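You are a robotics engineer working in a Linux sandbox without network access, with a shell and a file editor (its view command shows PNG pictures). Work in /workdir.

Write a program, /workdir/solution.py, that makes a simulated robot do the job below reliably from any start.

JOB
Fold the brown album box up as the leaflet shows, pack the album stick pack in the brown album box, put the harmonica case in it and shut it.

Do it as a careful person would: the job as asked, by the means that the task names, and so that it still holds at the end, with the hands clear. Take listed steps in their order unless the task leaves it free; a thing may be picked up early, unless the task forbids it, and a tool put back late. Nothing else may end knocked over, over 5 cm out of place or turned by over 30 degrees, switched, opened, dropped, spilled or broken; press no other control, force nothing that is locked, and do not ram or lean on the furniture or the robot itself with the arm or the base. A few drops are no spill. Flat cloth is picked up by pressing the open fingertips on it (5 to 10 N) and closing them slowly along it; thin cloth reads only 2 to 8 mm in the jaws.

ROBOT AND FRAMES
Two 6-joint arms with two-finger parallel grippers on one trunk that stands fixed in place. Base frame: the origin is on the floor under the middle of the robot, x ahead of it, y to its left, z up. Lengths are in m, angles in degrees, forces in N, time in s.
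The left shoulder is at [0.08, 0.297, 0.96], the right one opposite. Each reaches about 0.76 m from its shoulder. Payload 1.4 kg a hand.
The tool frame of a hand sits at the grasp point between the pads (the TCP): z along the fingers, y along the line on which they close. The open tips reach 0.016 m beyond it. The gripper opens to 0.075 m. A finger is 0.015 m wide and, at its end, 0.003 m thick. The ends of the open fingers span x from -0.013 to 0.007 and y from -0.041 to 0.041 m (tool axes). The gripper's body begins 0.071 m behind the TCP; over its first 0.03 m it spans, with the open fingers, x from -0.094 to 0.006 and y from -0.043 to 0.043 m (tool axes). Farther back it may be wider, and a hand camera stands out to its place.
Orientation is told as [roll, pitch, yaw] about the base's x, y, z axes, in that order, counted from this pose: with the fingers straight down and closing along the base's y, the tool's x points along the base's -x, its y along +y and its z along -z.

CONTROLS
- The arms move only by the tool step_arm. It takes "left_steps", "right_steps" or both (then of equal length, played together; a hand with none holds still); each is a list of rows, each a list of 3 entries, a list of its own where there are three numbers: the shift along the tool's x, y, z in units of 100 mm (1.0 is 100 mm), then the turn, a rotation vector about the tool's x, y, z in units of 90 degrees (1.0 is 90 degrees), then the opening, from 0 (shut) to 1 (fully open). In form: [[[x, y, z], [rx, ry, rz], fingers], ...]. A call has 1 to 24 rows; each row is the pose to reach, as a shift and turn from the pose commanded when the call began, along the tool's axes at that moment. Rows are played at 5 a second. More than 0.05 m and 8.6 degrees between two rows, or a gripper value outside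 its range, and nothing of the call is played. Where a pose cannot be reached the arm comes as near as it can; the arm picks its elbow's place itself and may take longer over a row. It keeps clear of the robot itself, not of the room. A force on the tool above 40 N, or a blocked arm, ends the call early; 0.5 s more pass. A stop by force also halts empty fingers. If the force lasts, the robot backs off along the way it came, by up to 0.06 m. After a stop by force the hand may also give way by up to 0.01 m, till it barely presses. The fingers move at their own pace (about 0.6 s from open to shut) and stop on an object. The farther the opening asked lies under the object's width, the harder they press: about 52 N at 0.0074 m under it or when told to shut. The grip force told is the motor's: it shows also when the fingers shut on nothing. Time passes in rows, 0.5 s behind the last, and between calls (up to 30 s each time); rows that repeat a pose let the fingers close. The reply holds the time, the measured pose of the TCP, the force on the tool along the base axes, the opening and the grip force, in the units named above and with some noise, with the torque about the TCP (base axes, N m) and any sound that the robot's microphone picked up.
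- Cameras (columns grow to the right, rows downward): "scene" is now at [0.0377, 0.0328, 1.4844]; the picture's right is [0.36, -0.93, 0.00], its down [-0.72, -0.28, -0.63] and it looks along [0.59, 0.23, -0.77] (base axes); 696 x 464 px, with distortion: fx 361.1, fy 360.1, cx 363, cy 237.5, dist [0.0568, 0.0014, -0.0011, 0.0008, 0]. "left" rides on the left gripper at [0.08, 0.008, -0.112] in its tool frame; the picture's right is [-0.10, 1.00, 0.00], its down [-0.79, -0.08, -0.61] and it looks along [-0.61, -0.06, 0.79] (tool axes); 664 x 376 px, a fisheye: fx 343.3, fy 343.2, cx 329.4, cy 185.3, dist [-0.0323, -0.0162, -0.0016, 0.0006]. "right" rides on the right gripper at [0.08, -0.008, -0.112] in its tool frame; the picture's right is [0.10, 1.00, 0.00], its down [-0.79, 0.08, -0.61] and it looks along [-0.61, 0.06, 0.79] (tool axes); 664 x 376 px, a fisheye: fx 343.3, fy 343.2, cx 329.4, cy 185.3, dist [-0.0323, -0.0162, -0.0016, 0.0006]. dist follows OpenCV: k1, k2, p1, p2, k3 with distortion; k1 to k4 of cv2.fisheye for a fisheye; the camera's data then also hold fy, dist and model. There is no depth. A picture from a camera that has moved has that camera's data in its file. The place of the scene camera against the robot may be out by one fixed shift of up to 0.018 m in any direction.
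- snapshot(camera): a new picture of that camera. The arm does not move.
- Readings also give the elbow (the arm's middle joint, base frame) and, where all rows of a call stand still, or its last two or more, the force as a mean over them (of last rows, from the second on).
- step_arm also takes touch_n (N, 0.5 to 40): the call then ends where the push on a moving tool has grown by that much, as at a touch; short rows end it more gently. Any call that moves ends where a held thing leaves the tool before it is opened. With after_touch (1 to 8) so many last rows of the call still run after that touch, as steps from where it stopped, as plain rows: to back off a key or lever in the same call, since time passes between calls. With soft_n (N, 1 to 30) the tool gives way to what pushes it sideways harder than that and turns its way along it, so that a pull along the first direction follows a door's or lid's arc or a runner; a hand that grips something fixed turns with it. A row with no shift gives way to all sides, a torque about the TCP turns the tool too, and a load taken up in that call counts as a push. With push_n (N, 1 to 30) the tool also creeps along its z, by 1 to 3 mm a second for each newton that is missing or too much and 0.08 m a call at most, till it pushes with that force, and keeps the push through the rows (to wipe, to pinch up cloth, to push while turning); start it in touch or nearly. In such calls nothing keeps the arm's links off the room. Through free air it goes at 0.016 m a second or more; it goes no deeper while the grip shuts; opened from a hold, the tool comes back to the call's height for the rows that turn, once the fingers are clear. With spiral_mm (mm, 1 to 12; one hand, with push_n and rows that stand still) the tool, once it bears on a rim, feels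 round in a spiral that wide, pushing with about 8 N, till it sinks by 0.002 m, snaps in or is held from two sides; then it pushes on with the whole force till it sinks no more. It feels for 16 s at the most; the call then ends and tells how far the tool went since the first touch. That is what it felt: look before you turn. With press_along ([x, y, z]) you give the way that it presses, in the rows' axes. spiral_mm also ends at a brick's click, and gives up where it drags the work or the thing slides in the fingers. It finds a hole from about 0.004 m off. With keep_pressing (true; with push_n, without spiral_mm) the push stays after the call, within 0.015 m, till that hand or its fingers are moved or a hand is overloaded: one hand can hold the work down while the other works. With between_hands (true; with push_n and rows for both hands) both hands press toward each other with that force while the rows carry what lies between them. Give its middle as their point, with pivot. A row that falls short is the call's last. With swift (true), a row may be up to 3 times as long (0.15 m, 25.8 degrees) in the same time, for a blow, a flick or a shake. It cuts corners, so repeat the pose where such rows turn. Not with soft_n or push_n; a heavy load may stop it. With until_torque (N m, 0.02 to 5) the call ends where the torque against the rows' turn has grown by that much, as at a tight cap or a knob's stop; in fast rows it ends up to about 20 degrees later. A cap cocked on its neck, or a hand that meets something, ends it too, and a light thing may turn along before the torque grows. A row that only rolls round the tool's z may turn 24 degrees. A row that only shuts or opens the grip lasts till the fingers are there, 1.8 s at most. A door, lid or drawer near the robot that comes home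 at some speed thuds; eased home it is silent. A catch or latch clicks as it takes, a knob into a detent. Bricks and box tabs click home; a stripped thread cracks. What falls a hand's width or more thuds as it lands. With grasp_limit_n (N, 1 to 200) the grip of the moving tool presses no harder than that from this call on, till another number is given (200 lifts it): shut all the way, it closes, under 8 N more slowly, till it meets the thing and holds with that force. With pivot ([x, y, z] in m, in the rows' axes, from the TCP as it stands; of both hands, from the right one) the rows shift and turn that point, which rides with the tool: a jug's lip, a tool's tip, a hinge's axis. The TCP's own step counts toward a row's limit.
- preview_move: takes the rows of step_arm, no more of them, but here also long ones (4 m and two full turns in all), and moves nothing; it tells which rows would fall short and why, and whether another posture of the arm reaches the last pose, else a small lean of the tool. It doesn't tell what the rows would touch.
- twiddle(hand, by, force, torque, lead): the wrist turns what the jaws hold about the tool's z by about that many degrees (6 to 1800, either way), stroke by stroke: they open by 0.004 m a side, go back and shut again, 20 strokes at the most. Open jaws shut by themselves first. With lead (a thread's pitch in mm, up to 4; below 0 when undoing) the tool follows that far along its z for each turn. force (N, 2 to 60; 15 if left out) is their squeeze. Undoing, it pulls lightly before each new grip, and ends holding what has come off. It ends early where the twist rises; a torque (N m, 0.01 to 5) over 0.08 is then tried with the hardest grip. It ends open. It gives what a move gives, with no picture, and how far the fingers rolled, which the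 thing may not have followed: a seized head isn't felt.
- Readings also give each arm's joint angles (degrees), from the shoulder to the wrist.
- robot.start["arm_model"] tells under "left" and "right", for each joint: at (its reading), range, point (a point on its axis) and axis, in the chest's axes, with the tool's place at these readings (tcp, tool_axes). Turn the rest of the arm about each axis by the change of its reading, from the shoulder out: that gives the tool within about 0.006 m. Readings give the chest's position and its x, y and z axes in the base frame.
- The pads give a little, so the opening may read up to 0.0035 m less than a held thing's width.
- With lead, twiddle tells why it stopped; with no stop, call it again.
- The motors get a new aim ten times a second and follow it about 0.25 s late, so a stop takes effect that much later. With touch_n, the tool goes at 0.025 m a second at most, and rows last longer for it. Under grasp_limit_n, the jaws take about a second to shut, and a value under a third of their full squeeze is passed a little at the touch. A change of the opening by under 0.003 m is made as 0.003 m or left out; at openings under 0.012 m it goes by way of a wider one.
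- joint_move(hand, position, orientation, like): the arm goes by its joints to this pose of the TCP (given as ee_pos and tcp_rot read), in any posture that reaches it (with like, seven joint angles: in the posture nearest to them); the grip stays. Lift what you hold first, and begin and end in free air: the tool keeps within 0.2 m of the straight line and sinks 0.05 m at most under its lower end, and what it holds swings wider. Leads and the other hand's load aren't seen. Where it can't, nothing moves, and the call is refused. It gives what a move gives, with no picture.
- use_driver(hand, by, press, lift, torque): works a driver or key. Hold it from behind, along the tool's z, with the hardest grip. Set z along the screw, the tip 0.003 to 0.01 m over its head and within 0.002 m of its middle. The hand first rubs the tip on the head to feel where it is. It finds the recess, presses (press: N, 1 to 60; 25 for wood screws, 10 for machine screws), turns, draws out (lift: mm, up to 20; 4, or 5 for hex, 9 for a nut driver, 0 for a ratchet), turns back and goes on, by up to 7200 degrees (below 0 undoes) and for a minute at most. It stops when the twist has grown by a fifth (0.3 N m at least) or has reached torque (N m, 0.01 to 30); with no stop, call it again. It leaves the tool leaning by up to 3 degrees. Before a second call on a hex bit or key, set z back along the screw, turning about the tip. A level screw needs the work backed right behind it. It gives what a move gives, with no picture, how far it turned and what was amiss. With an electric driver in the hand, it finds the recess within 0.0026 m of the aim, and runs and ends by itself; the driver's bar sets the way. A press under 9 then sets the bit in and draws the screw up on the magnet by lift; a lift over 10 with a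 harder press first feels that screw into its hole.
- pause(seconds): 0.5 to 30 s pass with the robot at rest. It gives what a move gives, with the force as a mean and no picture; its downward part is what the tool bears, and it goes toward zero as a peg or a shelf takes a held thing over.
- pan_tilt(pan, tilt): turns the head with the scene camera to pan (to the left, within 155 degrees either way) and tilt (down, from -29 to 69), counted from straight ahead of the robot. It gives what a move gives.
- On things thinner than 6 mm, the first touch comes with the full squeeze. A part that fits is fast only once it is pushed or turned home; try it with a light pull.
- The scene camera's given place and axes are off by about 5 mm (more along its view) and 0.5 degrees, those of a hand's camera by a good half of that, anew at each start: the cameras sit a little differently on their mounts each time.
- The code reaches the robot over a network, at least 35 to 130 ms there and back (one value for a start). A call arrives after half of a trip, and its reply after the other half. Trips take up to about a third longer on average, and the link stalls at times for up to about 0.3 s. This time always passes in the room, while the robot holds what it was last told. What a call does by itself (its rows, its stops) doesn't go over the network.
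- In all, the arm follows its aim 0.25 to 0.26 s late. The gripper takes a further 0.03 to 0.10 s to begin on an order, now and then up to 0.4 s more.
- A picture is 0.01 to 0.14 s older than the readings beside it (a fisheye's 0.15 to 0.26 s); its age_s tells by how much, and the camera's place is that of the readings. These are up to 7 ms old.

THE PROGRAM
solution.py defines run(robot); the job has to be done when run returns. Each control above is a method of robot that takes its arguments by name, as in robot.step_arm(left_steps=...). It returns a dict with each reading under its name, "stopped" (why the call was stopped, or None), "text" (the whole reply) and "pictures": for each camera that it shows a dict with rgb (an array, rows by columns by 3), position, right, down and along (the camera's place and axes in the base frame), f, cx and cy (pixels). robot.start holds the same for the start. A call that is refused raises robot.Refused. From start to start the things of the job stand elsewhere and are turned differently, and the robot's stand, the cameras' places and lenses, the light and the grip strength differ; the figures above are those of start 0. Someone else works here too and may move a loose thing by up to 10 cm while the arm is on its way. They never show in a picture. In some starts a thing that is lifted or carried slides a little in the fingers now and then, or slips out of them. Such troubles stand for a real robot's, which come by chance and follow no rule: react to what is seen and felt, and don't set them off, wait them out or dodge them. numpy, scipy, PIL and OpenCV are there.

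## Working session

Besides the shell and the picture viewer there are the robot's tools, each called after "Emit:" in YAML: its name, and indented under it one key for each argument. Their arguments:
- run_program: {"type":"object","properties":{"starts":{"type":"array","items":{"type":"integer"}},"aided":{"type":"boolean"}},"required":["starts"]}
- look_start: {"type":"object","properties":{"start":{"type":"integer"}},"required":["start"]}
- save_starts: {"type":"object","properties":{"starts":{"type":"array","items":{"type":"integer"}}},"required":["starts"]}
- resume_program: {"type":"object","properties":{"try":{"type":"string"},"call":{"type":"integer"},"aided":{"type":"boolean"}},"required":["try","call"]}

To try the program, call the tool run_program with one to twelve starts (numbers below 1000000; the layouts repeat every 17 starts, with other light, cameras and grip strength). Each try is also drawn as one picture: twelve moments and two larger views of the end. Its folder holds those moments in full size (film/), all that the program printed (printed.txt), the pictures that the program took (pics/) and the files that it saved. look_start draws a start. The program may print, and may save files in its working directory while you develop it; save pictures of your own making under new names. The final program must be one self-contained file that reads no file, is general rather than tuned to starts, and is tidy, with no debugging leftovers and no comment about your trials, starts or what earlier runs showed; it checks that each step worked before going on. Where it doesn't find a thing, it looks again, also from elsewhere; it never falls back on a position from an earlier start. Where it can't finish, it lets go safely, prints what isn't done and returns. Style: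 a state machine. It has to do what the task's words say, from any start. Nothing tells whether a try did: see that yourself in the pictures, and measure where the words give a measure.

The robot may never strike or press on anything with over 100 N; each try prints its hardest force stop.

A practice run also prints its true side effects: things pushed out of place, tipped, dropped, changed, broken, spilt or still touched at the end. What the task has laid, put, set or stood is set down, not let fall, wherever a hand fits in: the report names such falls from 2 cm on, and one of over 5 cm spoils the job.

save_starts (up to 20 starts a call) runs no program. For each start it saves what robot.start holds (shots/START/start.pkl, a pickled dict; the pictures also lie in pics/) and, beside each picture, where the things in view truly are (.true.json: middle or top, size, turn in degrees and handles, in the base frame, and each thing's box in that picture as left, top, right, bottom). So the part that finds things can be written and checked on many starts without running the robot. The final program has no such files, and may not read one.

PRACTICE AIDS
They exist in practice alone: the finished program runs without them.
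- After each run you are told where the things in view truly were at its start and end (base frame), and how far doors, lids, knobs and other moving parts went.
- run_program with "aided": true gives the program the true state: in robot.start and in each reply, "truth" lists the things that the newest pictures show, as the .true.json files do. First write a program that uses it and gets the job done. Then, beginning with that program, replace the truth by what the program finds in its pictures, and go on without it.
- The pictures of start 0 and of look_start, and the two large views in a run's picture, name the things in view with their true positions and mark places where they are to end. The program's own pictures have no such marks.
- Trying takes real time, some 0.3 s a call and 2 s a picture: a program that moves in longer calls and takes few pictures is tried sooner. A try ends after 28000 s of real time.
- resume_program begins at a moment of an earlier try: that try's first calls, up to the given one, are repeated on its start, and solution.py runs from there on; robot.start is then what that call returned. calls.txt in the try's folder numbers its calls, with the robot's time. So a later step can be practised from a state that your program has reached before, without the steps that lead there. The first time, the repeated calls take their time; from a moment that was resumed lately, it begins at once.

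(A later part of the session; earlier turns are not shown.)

```bash
cd /workdir/dev; python3 - <<'E'
s=open('src/40_arm.py').read()
a=s.index('    def plan('); b=s.index('    def swing(')
s=s[:a]+'''    def plan(self, way, speed, spin):
        """Commands, five a second, along straight lines from the last goal through the poses of `way`."""
        last = self.goal or self.here(way[0].point)
        before, rows = self.motor_angles(last)[0], []
        for goal in way:
            goal = goal.but(at=goal.at + self.lead)
            count = max(np.linalg.norm(goal.at - last.at) / speed, np.linalg.norm(rotvec(last.R.T @ goal.R)) / spin,
                        np.linalg.norm(goal.push - last.push) / 25, 0.01)
            count = int(np.ceil(count * 5))
            for k in range(1, count + 1):
                pose = last.towards(goal, k / count)
                q, self.load = self.motor_angles(pose)
                self.drift = np.clip(self.drift + (q - before) / 0.1, -1, 1)
                give = self.drift * (self.friction(q, self.load) + Belief.PLAY) - self.load / STIFFNESS
                row = (*forward(self.hand, q + give)[:2], pose.aim)
                rows += between(rows[-1], row, row_count(rows[-1], row)) if rows else [row]
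                before = q
            last = goal
        self.goal = last
        return rows

    def glide(self, *way, **options):
        return self.rig.move({self: way}, **options)

'''+s[b:]
s=s.replace('''        self.push, self.twist, self.load = np.zeros(3), np.zeros(3), np.zeros(6)
        if not self.rig.play(''','''        self.goal, self.lead, self.load = None, np.zeros(3), np.zeros(6)
        if not self.rig.play(''')
s=s.replace('''        self.drift = np.zeros(6)
        self.push, self.twist, self.load = np.zeros(3), np.zeros(3), np.zeros(6)
''','''        self.drift, self.load = np.zeros(6), np.zeros(6)      # which way each joint last moved, and its load
        self.goal, self.lead = None, np.zeros(3)              # the last pose asked for, and how far beyond it aims
''')
s=s.replace("return Pose(p + R @ point, R, self.width, point, self.push, self.twist, self.opening)","return Pose(p + R @ point, R, self.width, point, aim=self.opening)")
a=s.index('    def together('); b=s.index('    def view(')
s=s[:a]+'''    def move(self, ways, speed=0.08, spin=35, dwell=0, **options):
        """Moves one or both hands through their poses."""
        plans = {arm: arm.plan(way, speed, spin) for arm, way in ways.items()}
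        return self.play({arm: rows + rows[-1:] * dwell for arm, rows in plans.items()}, **options)

    def follow(self, goals, limit=(0.025, 0.025, 0.025), **options):
        """Moves each hand to its pose, and aims the farther from then on, the more it trails."""
        self.move({arm: [goal] for arm, goal in goals.items()}, **{"speed": 0.05, **options})
        for arm, goal in goals.items():
            short = goal.at - arm.here(goal.point).at
            arm.lead = np.clip(arm.lead + 0.7 * (short - unit(short) * min(0.001, np.linalg.norm(short))),
                               np.negative(limit), limit)

'''+s[b:]
s=s.replace('''                arm.command, arm.opening = (arm.read() if cut_short else rows[:24][-1][:2]), rows[:24][-1][2]
''','''                arm.command, arm.opening = (arm.read() if cut_short else rows[:24][-1][:2]), rows[:24][-1][2]
''').replace('''            if cut_short and "held thing" not in stop:
                return False
''','''            if cut_short and "held thing" not in stop:
                for arm in plans:
                    arm.goal, arm.load = None, np.zeros(6)
                return False
''')
open('src/40_arm.py','w').write(s)
E
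cat > src/50_strokes.py <<'E'


# ---------------------------------------------------------------- strokes that fold the card

WIDE = FULL_OPEN * 1000
LENGTH = {"side": 49.2, "wing": 42.2, "flap": 43.3, "front": 48.9, "back": 48.9}


def on_card(frames, x, y, z):
    """The place of a point that is given in mm from the middle of the box's base."""
    return frames[1][0] + frames[0][0] @ (x, y, z) / 1000


class Straddle:
    """A hand set across a crease; places are (out, up) in mm from the middle of the crease."""

    def __init__(self, frames, crease, along, flip, lean):
        self.crease, self.along, self.flip = crease, along, flip
        self.length, self.cost = LENGTH[crease.split()[0]], abs(lean) / 3
        _, point, out, _ = PANELS[crease]
        self.out = frames[0][0] @ (*out, 0)
        self.axis = np.cross(self.out, EZ)
        self.origin = on_card(frames, *point, THICK / 2) + self.axis * along / 1000
        self.upright = rot(self.out * lean) @ np.array([-flip * self.axis, flip * self.out, -EZ]).T
        self.corner = -0.0055 * np.sign(self.upright[2, 0].round(2))

    def pose(self, place, aside, tilt, gap, press=0, inward=0, twist=0, squeeze=0):
        """The point of the fingers' end that lies `aside` mm outward of their middle is at `place`."""
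        return Pose(self.origin + (self.out * place[0] + EZ * place[1]) / 1000, rot(self.axis * tilt) @ self.upright,
                    gap / 1000, (self.corner, self.flip * aside / 1000, TIP_Z), -EZ * press - self.out * inward,
                    -self.axis * twist, max(gap - squeeze, 0) / 1000)

    def measure(self, arm, aside=0):
        """The place where such a point of the fingers' end is now."""
        at = arm.here(self.pose((0, 0), aside, 0, 0).point).at - self.origin
        return np.array([at @ self.out, at[2]]) * 1000


class Folder(Straddle):
    """Folds a short panel: the inner finger holds the card down and the outer one works the free edge."""

    PRESS = 17

    def __init__(self, frames, crease, along, flip, lean=0):
        super().__init__(frames, crease, along, flip, lean)
        self.top = 28 if crease.startswith("side") else 32
        R, offset = (part[NAMES.index(PANELS[crease][0])] for part in frames)
        self.afloat = offset + R @ frames[0][0].T @ (self.origin - frames[1][0])     # the crease, when not pressed
        self.slope = np.arcsin((R @ frames[0][0].T @ self.out)[2]) / RAD
        self.cost += abs(along) / 8 if crease.startswith("side") else 0

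    @property
    def outline(self):
        return [self.vantage(), self.toe((self.length + 8, 0), -18, 60, press=3), self.heel(22, 0, WIDE, press=self.PRESS),
                self.heel(22, self.top - 6, 70, press=self.PRESS), self.heel(45, self.top, 35, press=self.PRESS)]

    def vantage(self):
        return self.pose((-20, 72 + (self.afloat[2] - self.origin[2]) * 1000), 0, 0, WIDE)

    def edge(self, angle):
        """The lower corner of the panel's free edge."""
        return polar(self.length, angle) + polar(THICK / 2, angle - 90)

    def edge_height(self, angle):
        return (self.afloat[2] - TABLE) * 1000 + self.edge(angle + self.slope)[1]

    def heel(self, depth, tilt, gap, up=0, **loads):
        """The inner finger stands `depth` mm inside the crease."""
        return self.pose((-depth - 3, 1.5 + up), -gap / 2 - 3, tilt, gap, **loads)

    def toe(self, place, tilt, gap, **loads):
        """The outer fingertip is at `place`."""
        return self.pose(place, gap / 2, tilt, gap, **loads)

    def lift(self, arm, angle, top=26):
        """Pinches the edge of a panel that lies flat against the inner finger, and rocks the hand back on that."""
        reach = self.edge(angle)[0]
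        arm.glide(self.toe((reach + 7, 45), -4.5, WIDE), self.toe((reach + 7, 5), -4.5, WIDE))
        arm.glide(self.toe((reach + 7, -1.5), -4.5, WIDE, press=2.5),
                  self.toe((reach - 2, -1.5), -4.5, WIDE, press=2, inward=1), speed=0.02)
        now = self.measure(arm, WIDE / 2)[0]
        self.origin = self.origin + self.out * min(0, now - reach) / 1000
        depth = WIDE - max(now, reach)
        x, z = self.edge(np.arange(angle, 75.0)) + [[depth + 3], [-1.5]]
        overlap = max(0.0, z[0] + 3)
        spans = np.sqrt(x * x + z * z - overlap ** 2)
        tilts = (np.arctan2(z, x) - np.arctan2(overlap, spans)) / RAD
        arm.glide(self.heel(depth, -3.5, WIDE, press=3, twist=0.12), self.heel(depth, -2.3, WIDE, press=20, twist=0.2),
                  self.heel(depth, -2.3, spans[0] - 3, press=20, twist=0.2, inward=4, squeeze=15),
                  dwell=4, grasp_limit_n=17)
        slack = arm.width * 1000 - spans[0]
        arm.glide(*[self.heel(depth, t, np.interp(t, tilts, spans) + slack, press=21, inward=3, squeeze=3.3 + t / 8)
                    for t in np.linspace(-2.3, top, 5)[1:]], spin=45, grasp_limit_n=200)
        arm.glide(self.heel(depth, top, WIDE, press=6), dwell=2)
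        arm.glide(self.heel(depth, 0, WIDE, press=1), self.heel(depth, 0, WIDE, 45))

    def scoop(self, arm, angle, top=20):
        """Gets the outer finger under the raised edge, closes on the panel and turns it up."""
        height, room = (self.afloat[2] - self.origin[2]) * 1000, self.edge_height(angle)
        self.origin, angle = self.afloat, angle + self.slope
        first = float(np.clip(angle - 30 + min(height, 8), -22, 0))
        bite = min((self.length + 4) * sin(angle - first), (room - 1) / cos(first))
        press = 3 if bite * cos(first) > room - 3 else 0

        def pose(a, tilt, spare=0, up=0, **loads):
            sunk = np.clip(self.edge(a)[1] - self.edge(angle)[1], 0, height) - np.interp(a, (65, 100), (0, height + 5))
            gap = (bite * cos(a - tilt) + THICK) / sin(a - tilt)
            return self.toe(self.edge(a) + (spare, -sunk) + polar(up - bite, tilt + 90), tilt, gap + spare, **loads)

        arm.glide(pose(angle, first, 8, 50), pose(angle, first, 8, 8))
        arm.glide(pose(angle, first, 8, press=press), speed=0.03)
        arm.glide(pose(angle, first, press=press), speed=0.02, grasp_limit_n=200)
        for part in np.split(np.linspace(angle, 90 + top, 25)[1:], 4):
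            arm.glide(*[pose(a, max(first, a - 90), squeeze=6, press=press * 0.7) for a in part], speed=0.03)
        rest = self.edge(0.5 * (90 + top))[0]
        back = [self.pose(polar(self.length - bite, 90 + t) + (0, 5), 0, t, 3, squeeze=3) for t in (top / 2, 0, -11)]
        arm.glide(*back, self.toe((rest + 8, 30), -11, 45), self.toe((rest + 12, 64), 0, 55), speed=0.04)

    def iron(self, arm, angle, goal):
        """Folds a half raised panel far over and keeps it there, so that it springs back to upright."""
        depth = min(WIDE - self.edge(angle)[0] - 7, self.length + 6)
        arm.glide(self.heel(depth, -2.3, WIDE, 45), self.heel(depth, -2.3, WIDE, 8))
        arm.glide(self.heel(depth, -2.3, WIDE, press=3), speed=0.02)
        depth = -self.measure(arm, -WIDE / 2 - 3)[0] - 3
        foot = np.array([-depth - 3, 1.5])
        if depth * cos(self.top) < self.length:
            goal = min(goal, 88 + self.top + np.arcsin(depth * cos(self.top) / self.length) / RAD)
        arm.glide(self.heel(depth, -2.3, WIDE, press=self.PRESS),
                  self.heel(depth, -2.3, depth + self.edge(angle)[0] + 3, press=self.PRESS), grasp_limit_n=8)
        way = []
        for a in np.append(np.arange(angle, goal - 2, 4), goal):
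            tilt = np.clip(max((a - angle) * 0.4, (a - 65) * 0.65) - 1, 0, self.top)
            x, z = self.edge(a) - foot
            span = x * cos(tilt) + z * sin(tilt)
            if a > 90 + tilt:
                tilt = min(tilt, bearing(self.edge(a) * (1 - 9 / self.length) - foot))
                span = ((depth + 3) * sin(a) + 1.5 * cos(a) + 1.5) / sin(a - tilt)
            way.append(self.heel(depth, tilt, span - 3, press=self.PRESS, squeeze=1))
        for k in range(0, len(way), 8):
            arm.glide(*way[k:k + 8])
        arm.rig.call("pause", seconds=6)
        arm.glide(*[self.heel(depth, tilt, gap, press=10) for gap in np.linspace(span - 3, WIDE, 5)[1:]],
                  self.heel(depth, 0, WIDE, press=2), self.heel(depth, 0, WIDE, 66), grasp_limit_n=200)
        return goal


class EarTurner:
    """Takes an ear from above and swings it about its upright crease."""

    def __init__(self, frames, crease, flip, first):
        parent, point, out, _ = PANELS[crease]
        R, offset = (part[NAMES.index(parent)] for part in frames)
        self.out = R @ (*out, 0)
        self.axis = np.cross(self.out, R[:, 2])
        self.up = self.axis * np.sign(self.axis[2])
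        self.origin = offset + R @ (np.sign(point[0]) * 127, point[1], THICK / 2) / 1000
        self.flip, self.first, self.cost = flip, first, first / 10

    @property
    def outline(self):
        return [self.vantage(0), self.pose(0, 45, 0, self.first)] + [
            self.pose(a, 3) for a in np.linspace(self.first, 156, 5)]

    def vantage(self, angle):
        return self.pose(angle, WIDE, 55, max(angle, self.first))

    def pose(self, angle, gap, up=0, turn=None, squeeze=0, press=0):
        out = rot(self.axis * angle) @ self.out
        x = rot(self.axis * (angle if turn is None else turn)) @ self.out * self.flip
        return Pose(self.origin + (out * (40 + 5 * self.flip) + self.up * up) / 1000,
                    np.array([x, np.cross(-self.up, x), -self.up]).T, gap / 1000, push=-EZ * press,
                    aim=max(gap - squeeze, 0) / 1000)

    def swing(self, arm, angle, goal):
        first = max(angle, self.first)
        arm.glide(self.pose(angle, 40, 35, first), self.pose(angle, 40, 0, first), dwell=1)
        arm.glide(self.pose((angle + first) / 2, 20, 0, first), self.pose(first, 3, squeeze=3),
                  dwell=2, speed=0.03, grasp_limit_n=200)
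        arm.glide(*[self.pose(a, 3, squeeze=3, press=3) for a in np.linspace(first, goal, int((goal - first) / 7.5) + 2)])
        arm.rig.call("pause", seconds=6)
        rest = goal * 0.57
        arm.glide(*[self.pose(a, 3, squeeze=3, press=3) for a in np.linspace(goal, rest, 10)[1:]])
        arm.glide(self.pose(rest, 30), self.pose(rest, 30), self.pose(rest, 30, 45))


class Dragger:
    """Slides the card over the table with both fingertips pressed on its base."""

    WAYS = (range(0, 360, 30), (0, 15, 30))

    def __init__(self, frames, heading, lean):
        self.at, self.R = on_card(frames, 0, 0, THICK), frames[0][0] @ facing(heading, lean)
        self.cost = lean / 5

    @property
    def outline(self):
        return [self.pose(80), self.pose(press=8)]

    def pose(self, up=0, press=0, pull=(0, 0, 0)):
        return Pose(self.at + EZ * up / 1000, self.R, FULL_OPEN, TIP + EX * 0.005 * (self.cost > 0), pull - EZ * press)

    def take(self, arm):
        arm.glide(self.pose(10))
        arm.glide(self.pose(press=8), speed=0.02)

    def moving(self, way):
        return self.pose(press=8, pull=way * 3)

    def leave(self, arm):
        arm.glide(self.pose(press=1), self.pose(80))


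class WallHolder:
    """Holds a side wall from above, to slide the box or to pitch it about its back crease."""

    WAYS = (("side L", "side R"), (28,), (1, -1), range(-20, 30, 5))

    def __init__(self, frames, side, y, flip, lean):
        R, offset = (part[NAMES.index(side)] for part in frames)
        self.R, self.origin = frames[0][0], frames[1][0]
        self.point = (offset + R @ (np.sign(PANELS[side][1][0]) * 0.125, y / 1000, 0.0015) - self.origin) @ self.R * 1000
        self.axes = rot(-EX * lean) @ np.array([-flip * EY, -flip * EX, -EZ]).T
        self.cost = abs(lean) / 5

    @property
    def outline(self):
        return [self.pose(0, WIDE, 55), self.pose(0)]

    def pose(self, pitch, gap=3, up=0, press=0):
        hinge, turn = np.array([0, HALF_Y, THICK / 2]), rot(-EX * pitch)
        at = hinge + turn @ (self.point + EZ * up - hinge)
        return Pose(self.origin + self.R @ at / 1000, self.R @ turn @ self.axes, gap / 1000, push=-EZ * press,
                    aim=0 if gap <= 3 else None)

    def take(self, arm):
        arm.glide(self.pose(0, 32, 40), self.pose(0, 32), dwell=1)
        arm.glide(self.pose(0), dwell=4, grasp_limit_n=200)

    def moving(self, way):
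        return self.pose(0)

    def leave(self, arm):
        arm.glide(self.pose(0, 28), dwell=2)
        arm.glide(self.pose(0, 28, 55))
E
cat > src/60_plan.py <<'E'


# ---------------------------------------------------------------- where the box must lie and how the hands get there

def hand_balls(p, R, width):
    """Middles and radii of balls that fill the hand at one or many poses; the first two are its fingertips."""
    w = width / 2
    balls = np.array([(x, s * y, z, r) for x, y, z, r in (
        (0, w + 0.002, 0.009, 0.007), (-0.035, w + 0.004, -0.03, 0.012), (-0.07, 0.025, -0.09, 0.03),
        (-0.015, 0.025, -0.09, 0.028)) for s in (1, -1)] + [(0.08, 0, -0.12, 0.032), (-0.044, 0, -0.17, 0.05)])
    return p[..., None, :] + balls[:, :3] @ np.swapaxes(R, -1, -2), balls[:, 3]


def turned(points, angles):
    """The points, turned about the vertical by each of the angles."""
    c, s = (f(angles).reshape(-1, *[1] * (points.ndim - 1)) for f in (cos, sin))
    x, y, z = np.moveaxis(points, -1, 0)
    return np.stack([c * x - s * y, s * x + c * y, z + 0 * c], -1)


class Site:
    """The table, the leaflet that stands on it and the robot's own platform."""

    AMPLE = 25      # mm or degrees of room, more than which is no better

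    def __init__(self, table, leaflet):
        self.table, self.leaflet = table, leaflet

    def clearance(self, points):
        x, y, z = np.moveaxis(self.leaflet.local(points), -1, 0)
        leaflet = np.max([0.451 * z - 0.892 * x, 0.976 * (x - 0.193) + 0.217 * z, abs(y) - 0.21, z - 0.265], 0)
        return np.minimum(leaflet, np.maximum(points[..., 0] - PLATFORM[1][0], points[..., 2] - PLATFORM[1][2]))

    def inside_edge(self, points):
        return (TABLE_SIZE / 2 - abs(self.table.local(points)[..., :2])).min(-1)

    def room(self, hand, poses, boxes=((0, 0, 0),)):
        """The least room that an arm has at these poses, when they are turned and shifted by each of `boxes`."""
        boxes = np.array(boxes, float)
        shift, least = boxes[:, None] * (0.001, 0.001, 0), self.AMPLE
        for pose in poses:
            sent = [pose.tcp, pose.tcp + pose.push / 250] if np.linalg.norm(pose.push) > 5 else [pose.tcp]
            p = turned(np.array(sent), boxes[:, 2]) + shift
            R = np.swapaxes(turned(pose.R.T, boxes[:, 2]), 1, 2)[:, None].repeat(len(sent), 1)
            middles, radii = hand_balls(p, R, pose.width)
            clear = self.clearance(middles[:, 0]) - radii
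            if len(sent) > 1:
                clear = np.minimum(clear, np.maximum(*(middles[:, 1] - PLATFORM[1])[..., ::2].T).T - radii + 0.01)
            if pose.push[2] < 0:
                clear[:, :2] = np.minimum(clear[:, :2], self.inside_edge(middles[:, 0, :2]))
            least = np.minimum(least, np.minimum(joint_room(hand, p, R).min(1), clear.min(1) * 1000))
        return least


class Role:
    """A hand's part in a step, with all the ways in which it can be played."""

    def __init__(self, hands, kind, *choices):
        self.hands, self.kind, self.ways = list(hands), kind, list(product(*choices))
        self.chart = None

    def ratings(self, site, boxes):
        """For each hand and way, how well it goes with the box lying at each of these places."""
        frames, rated = CARD.frames((0, 0, 0), {"side L": 88, "side R": 88}), {}
        for way in self.ways:
            stroke = self.kind(frames, *way)
            for hand in self.hands:
                room = site.room(hand, stroke.outline, boxes)
                rated[hand, way] = room - stroke.cost * np.clip(room / 20, 0, 0.7)
        return rated

    def best(self, site, boxes):
        """The rating, hand and way that do best with the box at all of these places."""
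        return max((rating.min(), *key) for key, rating in self.ratings(site, boxes).items())


class Planner:
    """Chooses places for the box from which as many steps as possible can be done."""

    def __init__(self, site, box):
        self.site = site
        boxes = np.array(list(product(np.arange(260, 640, 20.0), np.arange(-160, 340, 20.0),
                                      box[2] + np.arange(-66, 67, 6))))
        self.boxes = boxes[self.fit(boxes, CARD.frames((0, 0, 0), dict.fromkeys(CREASES[:3] + ["side L", "side R"], 90)),
                                    []) > 0]

    def fit(self, boxes, frames, items):
        """How far the card is, in mm, from the things on the table and from tipping off it."""
        chart, corners = Chart((0, 0), 0.45, 0.003), np.vstack(CARD.slabs(frames))
        apart = cv2.distanceTransform(1 - chart.fill(CARD.slabs(frames)).astype(np.uint8), cv2.DIST_L2, 5) * chart.cell
        foot = [(x, y, 0) for x in (0, 0.06, 0.12, 0.19) for y in np.linspace(-0.21, 0.21, 15)]
        things = np.vstack([self.site.leaflet.world(foot)] + [item.corners()[::2] for item in items])
        shift = boxes[:, None] * (0.001, 0.001, 0)
        local = np.einsum("nki,nji->nkj", things - shift, turned(np.eye(3), boxes[:, 2]))
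        clear = sample(apart, local[..., :2] / chart.cell + chart.count).min(1)
        base = turned(rectangle(2 * HALF_X, 2 * HALF_Y) / 1000, boxes[:, 2]) + shift
        nearest = (turned(corners, boxes[:, 2]) + shift)[..., 0].min(1) - 0.05
        return np.min([clear, self.site.inside_edge(base).min(1), nearest], 0) * 1000

    def chart(self, role):
        if role.chart is None:
            role.chart = np.max(list(role.ratings(self.site, self.boxes).values()), 0)
        return role.chart

    def place(self, steps, box, angles, items):
        """The best place to which the box can be slid for the first of the steps, and how well that then goes."""
        frames = CARD.frames((0, 0, 0), angles)
        fit = self.fit(self.boxes, frames, items)
        ratings = np.minimum.accumulate([np.min([self.chart(role) for role in step], 0) for step in steps])
        worth = (np.clip(ratings, 0, 12) ** 2).sum(0) / 24 + 3 * np.minimum(ratings[0], 14) + np.minimum(fit, 25)
        worth -= np.linalg.norm((self.boxes - box) * (1, 1, 3), axis=1) / 40 + 1000 * (fit < 6)
        least = min(self.fit(np.array([box]), frames, items)[0] - 2, 4)
        for i in np.argsort(-worth)[:300]:
            if self.fit(np.linspace(box, self.boxes[i], 12), frames, items).min() >= least:
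                return self.boxes[i], ratings[0, i]
        return box, -1


class Trouble(Exception):
    """A step cannot be finished."""


class Bench:
    """The robot at its table: looking, moving the hands through free air and sliding the box."""

    def __init__(self, robot):
        self.rig = Rig(robot)
        self.belief, self.arms = self.rig.belief, self.rig.arms
        self.site = self.planner = None
        self.loose = []         # things on the table that are in the way

    def headroom(self, arm, p, R, width):
        """How far the hand is, in mm, from everything that stands on the table and from the other hand."""
        middles, radii = hand_balls(p, R, width)
        tops = np.vstack([CARD.points(self.belief.frames(), slice(1, None, 15))] + [i.corners() for i in self.loose])
        apart = middles[..., None, :] - tops
        apart[..., 2] = np.maximum(apart[..., 2], 0)
        other = next(a for a in self.arms.values() if a is not arm)
        others, sizes = hand_balls(*other.tool(), other.width)
        return (np.min([np.linalg.norm(apart, axis=-1).min(-1), self.site.clearance(middles),
                        (np.linalg.norm(middles[..., None, :] - others, axis=-1) - sizes).min(-1) - 0.02,
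                        middles[..., 2] - TABLE - 0.02], 0) - radii).min(-1) * 1000

    def travel(self, arm, pose):
        """Takes a hand to a pose by the lowest way that is clear."""
        def links(pose, up=0.0, back=0.0):
            home = unit((ROOT[arm.hand] - pose.tcp) * (1, 1, 0))
            q = self.belief.link_angles(arm.hand, pose.tcp + EZ * up + home * back, pose.R)[0]
            return np.clip(q, JOINT_LOW + 2, JOINT_HIGH - 2) + EZ.repeat(2)[[0, 0, 4, 0, 0, 0]] * max(0, 24 - q[2])

        here, rated = arm.here(), []
        for up, back in ((0, 0), (0.03, 0), (0.07, 0.01), (0.12, 0.04), (0.17, 0.08)):
            path = [links(here), links(here, up, back), links(pose, up, back), links(pose)]
            path = path if up else path[::3]
            samples = np.vstack([np.linspace(a, b, 3 + joint_rows(arm.hand, a, b)) for a, b in zip(path, path[1:])])
            p, R = (np.array(part) for part in zip(*[self.belief.true_link(arm.hand, q) for q in samples]))
            room = self.headroom(arm, p, R, max(pose.width, arm.width)) if self.site else np.full(2, np.inf)
            rated.append((min(room.min() - min(room[0] - 4, room[-1] - 4, 30), 0), -up, path))
            if rated[-1][0] == 0:
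                break
        return arm.swing(max(rated, key=lambda r: r[:2])[2], pose.aim)

    def park(self, arm):
        side = np.sign(ROOT[arm.hand][1])
        pose = Pose(ROOT[arm.hand] + (*polar(0.27, 56 * side), 0.06), facing(56 * side, 15), FULL_OPEN)
        if np.linalg.norm(arm.here().at - pose.at) > 0.04:
            self.travel(arm, pose)

    def look(self, arm, unsure=None):
        """Measures the card with a hand's camera; looks again from higher up, and all round, where that fails."""
        self.belief.loosen(self.belief.part["box"], (3, 3, 1.5))
        if locate(self.belief, self.rig.view(arm.hand), unsure):
            return
        pose = arm.here()
        for up, span in ((0.03, 0.05), (0.07, 0.12)):
            self.travel(arm, pose.but(at=pose.at + EZ * up))
            if locate(self.belief, self.rig.view(arm.hand), unsure, span, 16):
                return
        raise Trouble("the box is not as expected")

    def slide_box(self, goal, role):
        box = self.belief.box.copy()
        for share in (1, 0.6, 0.3):
            stops = np.linspace(box, box + (goal - box) * share, 7)
            rating, hand, way = role.best(self.site, stops)
            if rating > 3:
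                break
        else:
            raise Trouble("the box is out of reach")
        arm = self.call_on(hand)
        self.travel(arm, role.kind(self.belief.frames(), *way).outline[0])
        self.look(arm)
        stops = np.linspace(self.belief.box, stops[-1], 7)
        grips = [role.kind(CARD.frames(stop, self.belief.angles()), *way) for stop in stops]
        grips[0].take(arm)
        heading = unit((stops[-1] - stops[0]) * (1, 1, 0))
        arm.glide(*[grip.moving(heading) for grip in grips[1:]], speed=0.06, spin=20)
        self.rig.follow({arm: grips[-1].moving(heading)})
        self.rig.follow({arm: grips[-1].moving(heading)})
        arm.lead = np.zeros(3)
        grips[-1].leave(arm)
        self.belief.reset(self.belief.part["box"], stops[-1], (6, 6, 3))
        self.travel(arm, grips[-1].outline[0])
        self.look(arm)

    def call_on(self, *hands):
        """Parks the hand that is not needed; gives the first of those that are."""
        for hand, arm in self.arms.items():
            if hand not in hands:
                self.park(arm)
        return self.arms[hands[0]]

    def make_room(self, steps, mover):
        """Slides the box, if need be, till the first of the steps can be done; gives each role's hand and way."""
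        for tried in range(5):
            best = [role.best(self.site, [self.belief.box]) for role in steps[0]]
            rating = min(b[0] for b in best)
            if rating < 7:
                goal, promised = self.planner.place(steps, self.belief.box, self.belief.angles(), self.loose)
            if rating >= 7 or rating > 2 and (tried > 1 or promised < rating + 4):
                self.call_on(*[hand for _, hand, _ in best])
                return [(self.arms[hand], way) for _, hand, way in best]
            if promised < 1:
                break
            self.slide_box(goal, mover)
        raise Trouble("no place is found for the box where the hands can work on it")
E
python3 - <<'E'
s=open('/workdir/dev/src/30_est.py').read()
s=s.replace('''    def true_tool(self, hand, q, lag, load, x=None):
        p, R = forward(hand, q + self.link_error(hand, q, lag, load, x))[:2]
        shift, turn = self.root_error(hand, x)
        return ROOT[hand] + shift + turn @ (p - ROOT[hand]), turn @ R
''','''    def true_link(self, hand, q, x=None):
        """Where the tool truly is at these angles of the links."""
        p, R = forward(hand, q)[:2]
        shift, turn = self.root_error(hand, x)
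        return ROOT[hand] + shift + turn @ (p - ROOT[hand]), turn @ R

    def true_tool(self, hand, q, lag, load, x=None):
        """Where the tool truly is at these readings."""
        return self.true_link(hand, q + self.link_error(hand, q, lag, load, x), x)
''')
open('/workdir/dev/src/30_est.py','w').write(s)
s=open('/workdir/dev/src/60_plan.py').read()
s=s.replace("return np.clip(q, JOINT_LOW + 2, JOINT_HIGH - 2) + EZ.repeat(2)[[0, 0, 4, 0, 0, 0]] * max(0, 24 - q[2])","return np.clip(q, JOINT_LOW + (1, 1, 18, 1, 1, 1), JOINT_HIGH - 1)")
open('/workdir/dev/src/60_plan.py','w').write(s)
E
```

```text
(no output)
```

```bash
cd /workdir/dev; ls; wc -l src/*.py; cat mk.sh; cat src/10_geom.py src/20_card.py
```

```text
base0.py
base1.py
cal1.py
cal2.py
cal3.py
dbg.py
e1.py
e2.py
e3.py
e4.py
e5.py
e6.py
embed.py
f1.py
f1t.py
f2.py
f3.py
fing.py
fl
geo.py
lay.py
lg
lib.py
maps.py
mk.sh
mock.py
mont.py
old
pinch.py
r1.py
r2.py
r3.py
r4.py
r5.py
scans
src
st.py
t.py
t_col.py
t_item.py
t_scan.py
tools.py
vis.py
xp.py
  166 src/10_geom.py
  147 src/20_card.py
  286 src/30_est.py
  190 src/35_find.py
  197 src/40_arm.py
  244 src/50_strokes.py
  226 src/60_plan.py
 1456 total
#!/bin/bash
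# mk.sh [extra files]: library + dbg + extras -> solution.py and dev/lib.py
cd /workdir/dev; cat src/[1-7]*.py dbg.py > lib.py; cat lib.py "$@" > ../solution.py; python3 -m py_compile ../solution.py; rm -rf ../__pycache__
import re
from functools import cached_property
from itertools import product

import cv2
import numpy as np
from scipy import ndimage
from scipy.optimize import least_squares

# Lengths in the base frame are metres, those on the card are millimetres, angles are degrees.
TABLE = 0.74
EX, EY, EZ = np.eye(3)
RAD = np.pi / 180


# ---------------------------------------------------------------- rotations and cameras

def unit(v):
    v = np.asarray(v, float)
    return v / (np.linalg.norm(v, axis=-1, keepdims=True) + 1e-12)


def rot(vector):
    """Rotation matrix of a rotation vector in degrees."""
    return cv2.Rodrigues(np.asarray(vector, float) * RAD)[0]


def rotvec(R):
    """Rotation vector, in degrees, of a rotation matrix."""
    v = np.array([R[2, 1] - R[1, 2], R[0, 2] - R[2, 0], R[1, 0] - R[0, 1]]) / 2
    sine, cosine = np.linalg.norm(v), (np.trace(R) - 1) / 2
    if cosine < -0.99:
        return cv2.Rodrigues(R)[0].ravel() / RAD
    return v * (np.arctan2(sine, cosine) / (sine + 1e-12) / RAD)


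def sin(a):
    return np.sin(a * RAD)


def cos(a):
    return np.cos(a * RAD)


def polar(r, a):
    return r * np.array([cos(a), sin(a)])


def bearing(v):
    return np.arctan2(v[1], v[0]) / RAD


def wrap(a, period=360):
    return (a + period / 2) % period - period / 2


DOWN = np.diag([-1.0, 1.0, -1.0])


def from_rpy(rpy):
    return rot(EZ * rpy[2]) @ rot(EY * rpy[1]) @ rot(EX * rpy[0]) @ DOWN


def facing(heading, lean=0, roll=0):
    """Tool axes with the fingers down, leaning forward by this much, and rolled about them."""
    return rot(EZ * heading) @ rot(-EY * lean) @ rot(EZ * roll) @ DOWN


class Camera:
    """A lens at a place; the rows of `axes` are the picture's right, down and along."""

    def __init__(self, picture, place, axes, lens=(0, 0, 0)):
        self.place, self.axes = place, axes
        self.size = picture["rgb"].shape[1::-1]
        self.focal = np.array([picture["f"], picture["fy"]]) * (1 + lens[0] / 100)
        self.middle = np.array([picture["cx"] + lens[1], picture["cy"] + lens[2]])
        self.dist = np.array(picture["dist"], float)
        self.fisheye = picture["model"] == "fisheye"

    def project(self, points):
        q = (points - self.place) @ self.axes.T
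        d = self.dist
        if self.fisheye:
            r = np.hypot(q[..., 0], q[..., 1]) + 1e-12
            t = np.arctan2(r, q[..., 2])
            s = np.minimum(t * t, 2.5)
            flat = q[..., :2] * (t * (1 + s * (d[0] + s * (d[1] + s * (d[2] + s * d[3])))) / r)[..., None]
        else:
            depth = np.maximum(q[..., 2], 1e-3)
            x, y = np.clip(q[..., 0] / depth, -3, 3), np.clip(q[..., 1] / depth, -3, 3)
            s = x * x + y * y
            k = 1 + s * (d[0] + s * (d[1] + s * d[4]))
            flat = np.stack([x * k + 2 * d[2] * x * y + d[3] * (s + 2 * x * x),
                             y * k + d[2] * (s + 2 * y * y) + 2 * d[3] * x * y], -1)
        return flat * self.focal + self.middle

    def rays(self, pixels):
        flat = ((pixels - self.middle) / self.focal).reshape(-1, 1, 2)
        flat = (cv2.fisheye if self.fisheye else cv2).undistortPoints(flat, np.eye(3), self.dist)[:, 0]
        return np.c_[flat, np.ones(len(flat))] @ self.axes

    def inside(self, pixels, border=4):
        return ((pixels > border) & (pixels < np.array(self.size) - 1 - border)).all(-1)


def sample(image, pixels):
    return ndimage.map_coordinates(image, [pixels[..., 1], pixels[..., 0]], order=1, mode="nearest")


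# ---------------------------------------------------------------- the arms' geometry

ROOT = {"left": np.array([0.06, 0.3, 0.96]), "right": np.array([0.06, -0.3, 0.96])}
UPPER, FORE, FORE_BEND = 0.264, np.hypot(0.245, 0.06), np.arctan2(0.06, 0.245) / RAD
JOINT_LOW = np.array([-148, -88, 2, -88, 2, -118.0])
JOINT_HIGH = np.array([148, 118, 175, 88, 178, 118.0])
STIFFNESS = np.array([80, 80, 80, 10, 10, 10.0]) * RAD      # N m a degree
TIP_Z, TIP_THICK, FULL_OPEN = 0.016, 0.003, 0.075
TIP = np.array([0, 0, TIP_Z])
ROLL_TO_TOOL = np.array([[0, 0, 1], [0, 1, 0], [-1, 0, 0.0]])


def forward(hand, q):
    """Place and axes of the tool, and a point on and the direction of each joint's axis."""
    points, axes = np.empty((6, 3)), np.empty((6, 3))
    p, R = ROOT[hand], np.eye(3)
    links = ((0, 0, 0), (0.02, 0, 0), (0, 0, UPPER), (0.245, 0, 0.06), (0.074, 0, 0), (0, 0, 0))
    turns = ((EZ, q[0]), (EY, q[1]), (EY, q[2] - 90), (EY, q[3]), (-EZ, q[4] - 90), (EX, q[5]))
    for i, (link, (axis, angle)) in enumerate(zip(links, turns)):
        p = p + R @ link
        R = R @ rot(axis * angle)
        points[i], axes[i] = p, R @ axis
    return p + R @ (0.1663, 0, -0.044), R @ ROLL_TO_TOOL, points, axes


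def inverse(hand, p, R):
    """Joint angles for one or many tool poses, and by how many mm the arm is short of being stretched out."""
    wrist = p - 0.1663 * R[..., 2] - 0.044 * R[..., 0] - ROOT[hand]
    q1 = np.arctan2(wrist[..., 1], wrist[..., 0])
    c, s = np.cos(q1), np.sin(q1)
    ahead = [R[..., 0, k] * c + R[..., 1, k] * s for k in range(3)]
    dip = np.arctan2(-R[..., 2, 2], ahead[2])
    u = wrist[..., 0] * c + wrist[..., 1] * s - 0.074 * np.cos(dip) - 0.02
    w = wrist[..., 2] + 0.074 * np.sin(dip)
    span = np.hypot(u, w)
    bend = np.arccos(np.clip((span ** 2 - UPPER ** 2 - FORE ** 2) / (2 * UPPER * FORE), -1, 1))
    q2 = (np.arctan2(u, w) - np.arctan2(FORE * np.sin(bend), UPPER + FORE * np.cos(bend))) / RAD
    q3 = bend / RAD + FORE_BEND
    q5 = np.arccos(np.clip(R[..., 1, 2] * c - R[..., 0, 2] * s, -1, 1))
    x, y = (np.sin(dip) * ahead[k] + np.cos(dip) * R[..., 2, k] for k in range(2))
    q = np.stack([q1 / RAD, q2, q3, dip / RAD - (q2 + q3 - 90), q5 / RAD, np.arctan2(y, -x) / RAD], -1)
    return q, (UPPER + FORE - span) * 1000


def joint_room(hand, p, R):
    """How far poses are from the arm's limits (degrees or mm, whichever is less)."""
    q, slack = inverse(hand, p, R)
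    return np.minimum(np.minimum(q - JOINT_LOW, JOINT_HIGH - q).min(-1), slack)


def gravity_torque(hand, q):
    p, R, points, axes = forward(hand, q)
    middles = np.array([(points[1] + points[2]) / 2, (points[2] + points[3]) / 2, points[4],
                        points[5] + axes[5] * 0.04, p + R @ (-0.04, 0, -0.1)])
    masses = np.triu(np.tile([1.2, 1.0, 0.45, 0.4, 0.7], (6, 1)), -1)
    arms = masses @ middles - masses.sum(1)[:, None] * points
    return 9.81 * (arms[:, 0] * axes[:, 1] - arms[:, 1] * axes[:, 0])


# ---------------------------------------------------------------- the card

THICK = 3.0
HALF_X, HALF_Y, WALL = 96.6, 81.7, 49.0
SIDES = (("L", -1), ("R", 1))


def cut_pattern():
    """Each panel's parent, a point of its crease, its way out from there and its outline, flat, in mm."""
    def band(x0, y0, x1, y1):
        return [(-x0, y0), (x0, y0), (x1, y1), (-x1, y1)]

    panels = {
        "base": (None, None, None, band(HALF_X, -HALF_Y, HALF_X, HALF_Y)),
        "front": ("base", (0, -HALF_Y), (0, -1), band(98, -HALF_Y, 98, -132)),
        "top": ("front", (0, -130.6), (0, -1), band(95, -130.6, 95, -137.1)),
        "inner": ("top", (0, -137.1), (0, -1), band(93.9, -137.1, 91.5, -186.1)),
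        "back": ("base", (0, HALF_Y), (0, 1), band(HALF_X, HALF_Y, HALF_X, 131.8)),
        "lid": ("back", (0, 130.6), (0, 1), band(93.8, 130.6, 93.8, 285)),
        "flap": ("lid", (0, 283.7), (0, 1), band(88.7, 283.7, 76.5, 327)),
    }
    halves = {
        "tab": ("inner", (0, -186.1), (0, -1), [(37, -186.1), (72, -186.1), (72, -189), (37, -189)]),
        "side": ("base", (HALF_X, 0), (1, 0), [(HALF_X, -78.3), (145.8, -78.3), (145.8, 78.3), (HALF_X, 78.3)]),
        "front ear": ("side", (121, -78.3), (0, -1),
                      [(99, -78.3), (144.2, -78.3), (144.2, -118.5), (134, -139.2), (99, -139.2)]),
        "back ear": ("side", (121, 78.3), (0, 1), [(99, 78.3), (144.2, 78.3), (144.2, 115), (134.4, 135), (99, 135)]),
        "wing": ("lid", (92, 207), (1, 0), [(92, 136.3), (102, 139.4), (111.6, 146.3), (122.8, 160.6),
                                            (134.2, 182), (134.2, 262), (92, 278.9)]),
    }
    for tag, s in SIDES:
        for name, (parent, crease, out, outline) in halves.items():
            panels[f"{name} {tag}"] = (f"side {tag}" if parent == "side" else parent, (s * crease[0], crease[1]),
                                       (s * out[0], out[1]), [(s * x, y) for x, y in outline])
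    return panels


PANELS = cut_pattern()
NAMES = list(PANELS)
CREASES = [name for name in NAMES[1:] if not name.startswith("tab")]


class Card:
    """The blank as hinged slabs, with sample points along their edges."""

    def __init__(self, step=4.0):
        self.planes, rows = [], []
        for i, name in enumerate(NAMES):
            outline = np.array(PANELS[name][3], float)
            planes = [(0, 0, 1, THICK), (0, 0, -1, 0)]
            for a, b in zip(outline, np.roll(outline, -1, 0)):
                t = unit(b - a)
                m = np.array([t[1], -t[0]])
                m *= np.sign(m @ (a - outline.mean(0)))
                planes.append((*m, 0, m @ a))
                count = max(1, int(np.linalg.norm(b - a) / step))
                for k in range(count):
                    p = a + (b - a) * (k + 0.5) / count
                    rows += [(i, *p, z, *t, 0, *m, 0, 0, 0, up) for z, up in ((0, -1), (THICK / 2, 0), (THICK, 1))]
            self.planes.append(np.array(planes, float))
        rows = np.array(rows)
        self.panel = rows[:, 0].astype(int)
        self.point, self.tangent, self.outward, self.normal = np.split(rows[:, 1:], 4, axis=1)
        self.point = self.point / 1000
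        self.arris = self.normal[:, 2] != 0
        beyond = self.point + self.outward * 0.0005
        joined = [(beyond * 1000 @ planes[:, :3].T < planes[:, 3]).all(1) for planes in self.planes]
        self.cut = ~self.arris & ~np.any(joined, axis=0)

    @staticmethod
    def frames(pose, angles):
        """Rotation and offset of each panel, from the flat pattern into the base frame."""
        placed = {"base": (rot(EZ * pose[2]), np.array([pose[0] / 1000, pose[1] / 1000, TABLE]))}
        for name in NAMES[1:]:
            parent, crease, out, _ = PANELS[name]
            R, o = placed[parent]
            turn = rot(np.array([out[1], -out[0], 0]) * angles.get(name, 0.0))
            h = np.array([*crease, THICK / 2]) / 1000
            placed[name] = (R @ turn, o + R @ (h - turn @ h))
        return np.array([placed[n][0] for n in NAMES]), np.array([placed[n][1] for n in NAMES])

    @staticmethod
    def slabs(frames):
        """The corners of each panel."""
        return [np.array([(*p, z) for p in PANELS[name][3] for z in (0, THICK)]) / 1000 @ R.T + offset
                for name, R, offset in zip(NAMES, *frames)]

    def points(self, frames, which):
        i = self.panel[which]
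        return np.einsum("nij,nj->ni", frames[0][i], self.point[which]) + frames[1][i]

    def cast(self, frames, origin, rays):
        """The panel that each ray meets first (-1 for none) and how far away."""
        nearest, who = np.full(len(rays), 9.0), np.full(len(rays), -1)
        for i, planes in enumerate(self.planes):
            slope = rays @ frames[0][i] @ planes[:, :3].T
            gap = planes[:, 3] / 1000 - planes[:, :3] @ ((origin - frames[1][i]) @ frames[0][i])
            t = gap / np.where(abs(slope) < 1e-9, 1e-9, slope)
            enter, leave = np.where(slope < 0, t, -9).max(1), np.where(slope >= 0, t, 9).min(1)
            hit = (enter < leave) & (enter > 0) & (enter < nearest)
            nearest[hit], who[hit] = enter[hit], i
        return who, nearest

    def contours(self, frames, camera):
        """Samples of the outline against the background: their numbers, pixels and outward normals."""
        which = np.flatnonzero(self.arris)
        R, world = frames[0][self.panel[which]], self.points(frames, which)
        t, m, n = (np.einsum("nij,nj->ni", R, v[which]) for v in (self.tangent, self.outward, self.normal))
        view, pixels = world - camera.place, camera.project(world)
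        keep = (((view * m).sum(1) < 0) != ((view * n).sum(1) < 0)) & camera.inside(pixels)
        keep &= view @ camera.axes[2] > 0.03
        which, world, view, pixels, t, away = (a[keep] for a in (which, world, view, pixels, t, m + n))
        out = unit(np.cross(t, view))
        out *= np.sign((out * away).sum(1))[:, None]
        far = np.linalg.norm(view, axis=1)
        probes = np.vstack([view - out * 0.0004, view + out * 0.0012, view + out * far[:, None] * 0.012])
        who, depth = (a.reshape(3, -1) for a in self.cast(frames, camera.place, unit(probes)))
        normals = unit((camera.project(world + t * 0.001) - pixels)[:, ::-1] * (1, -1))
        normals *= np.sign((normals * (camera.project(world + out * 0.001) - pixels)).sum(1))[:, None]
        keep = (who[0] == self.panel[which]) & (abs(depth[0] - far) < 0.012) & (who[1:] < 0).all(0)
        return which[keep], pixels[keep], normals[keep]

    def rims(self, frames, camera, panels=None):
        """Samples of the cut faces that show their flutes: numbers, pixels and normals."""
        which = np.flatnonzero(self.cut if panels is None else self.cut & np.isin(self.panel, panels))
        R, world = frames[0][self.panel[which]], self.points(frames, which)
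        t, m = (np.einsum("nij,nj->ni", R, v[which]) for v in (self.tangent, self.outward))
        view, pixels = world - camera.place, camera.project(world)
        far = np.linalg.norm(view, axis=1)
        keep = (-(view * m).sum(1) / far ** 2 * camera.focal[0] * THICK / 1000 > 2) & camera.inside(pixels)
        keep &= (view @ camera.axes[2] > 0.03) & (self.cast(frames, camera.place, unit(view))[1] > far - 0.002)
        normals = unit((camera.project(world + t * 0.001) - pixels)[:, ::-1] * (1, -1))
        return which[keep], pixels[keep], normals[keep]


def carried_by(crease):
    """The numbers of the panels that turn with a crease."""
    panels = [crease]
    for name in NAMES:
        if PANELS[name][0] in panels:
            panels.append(name)
    return [NAMES.index(name) for name in panels]


CARD = Card()
```

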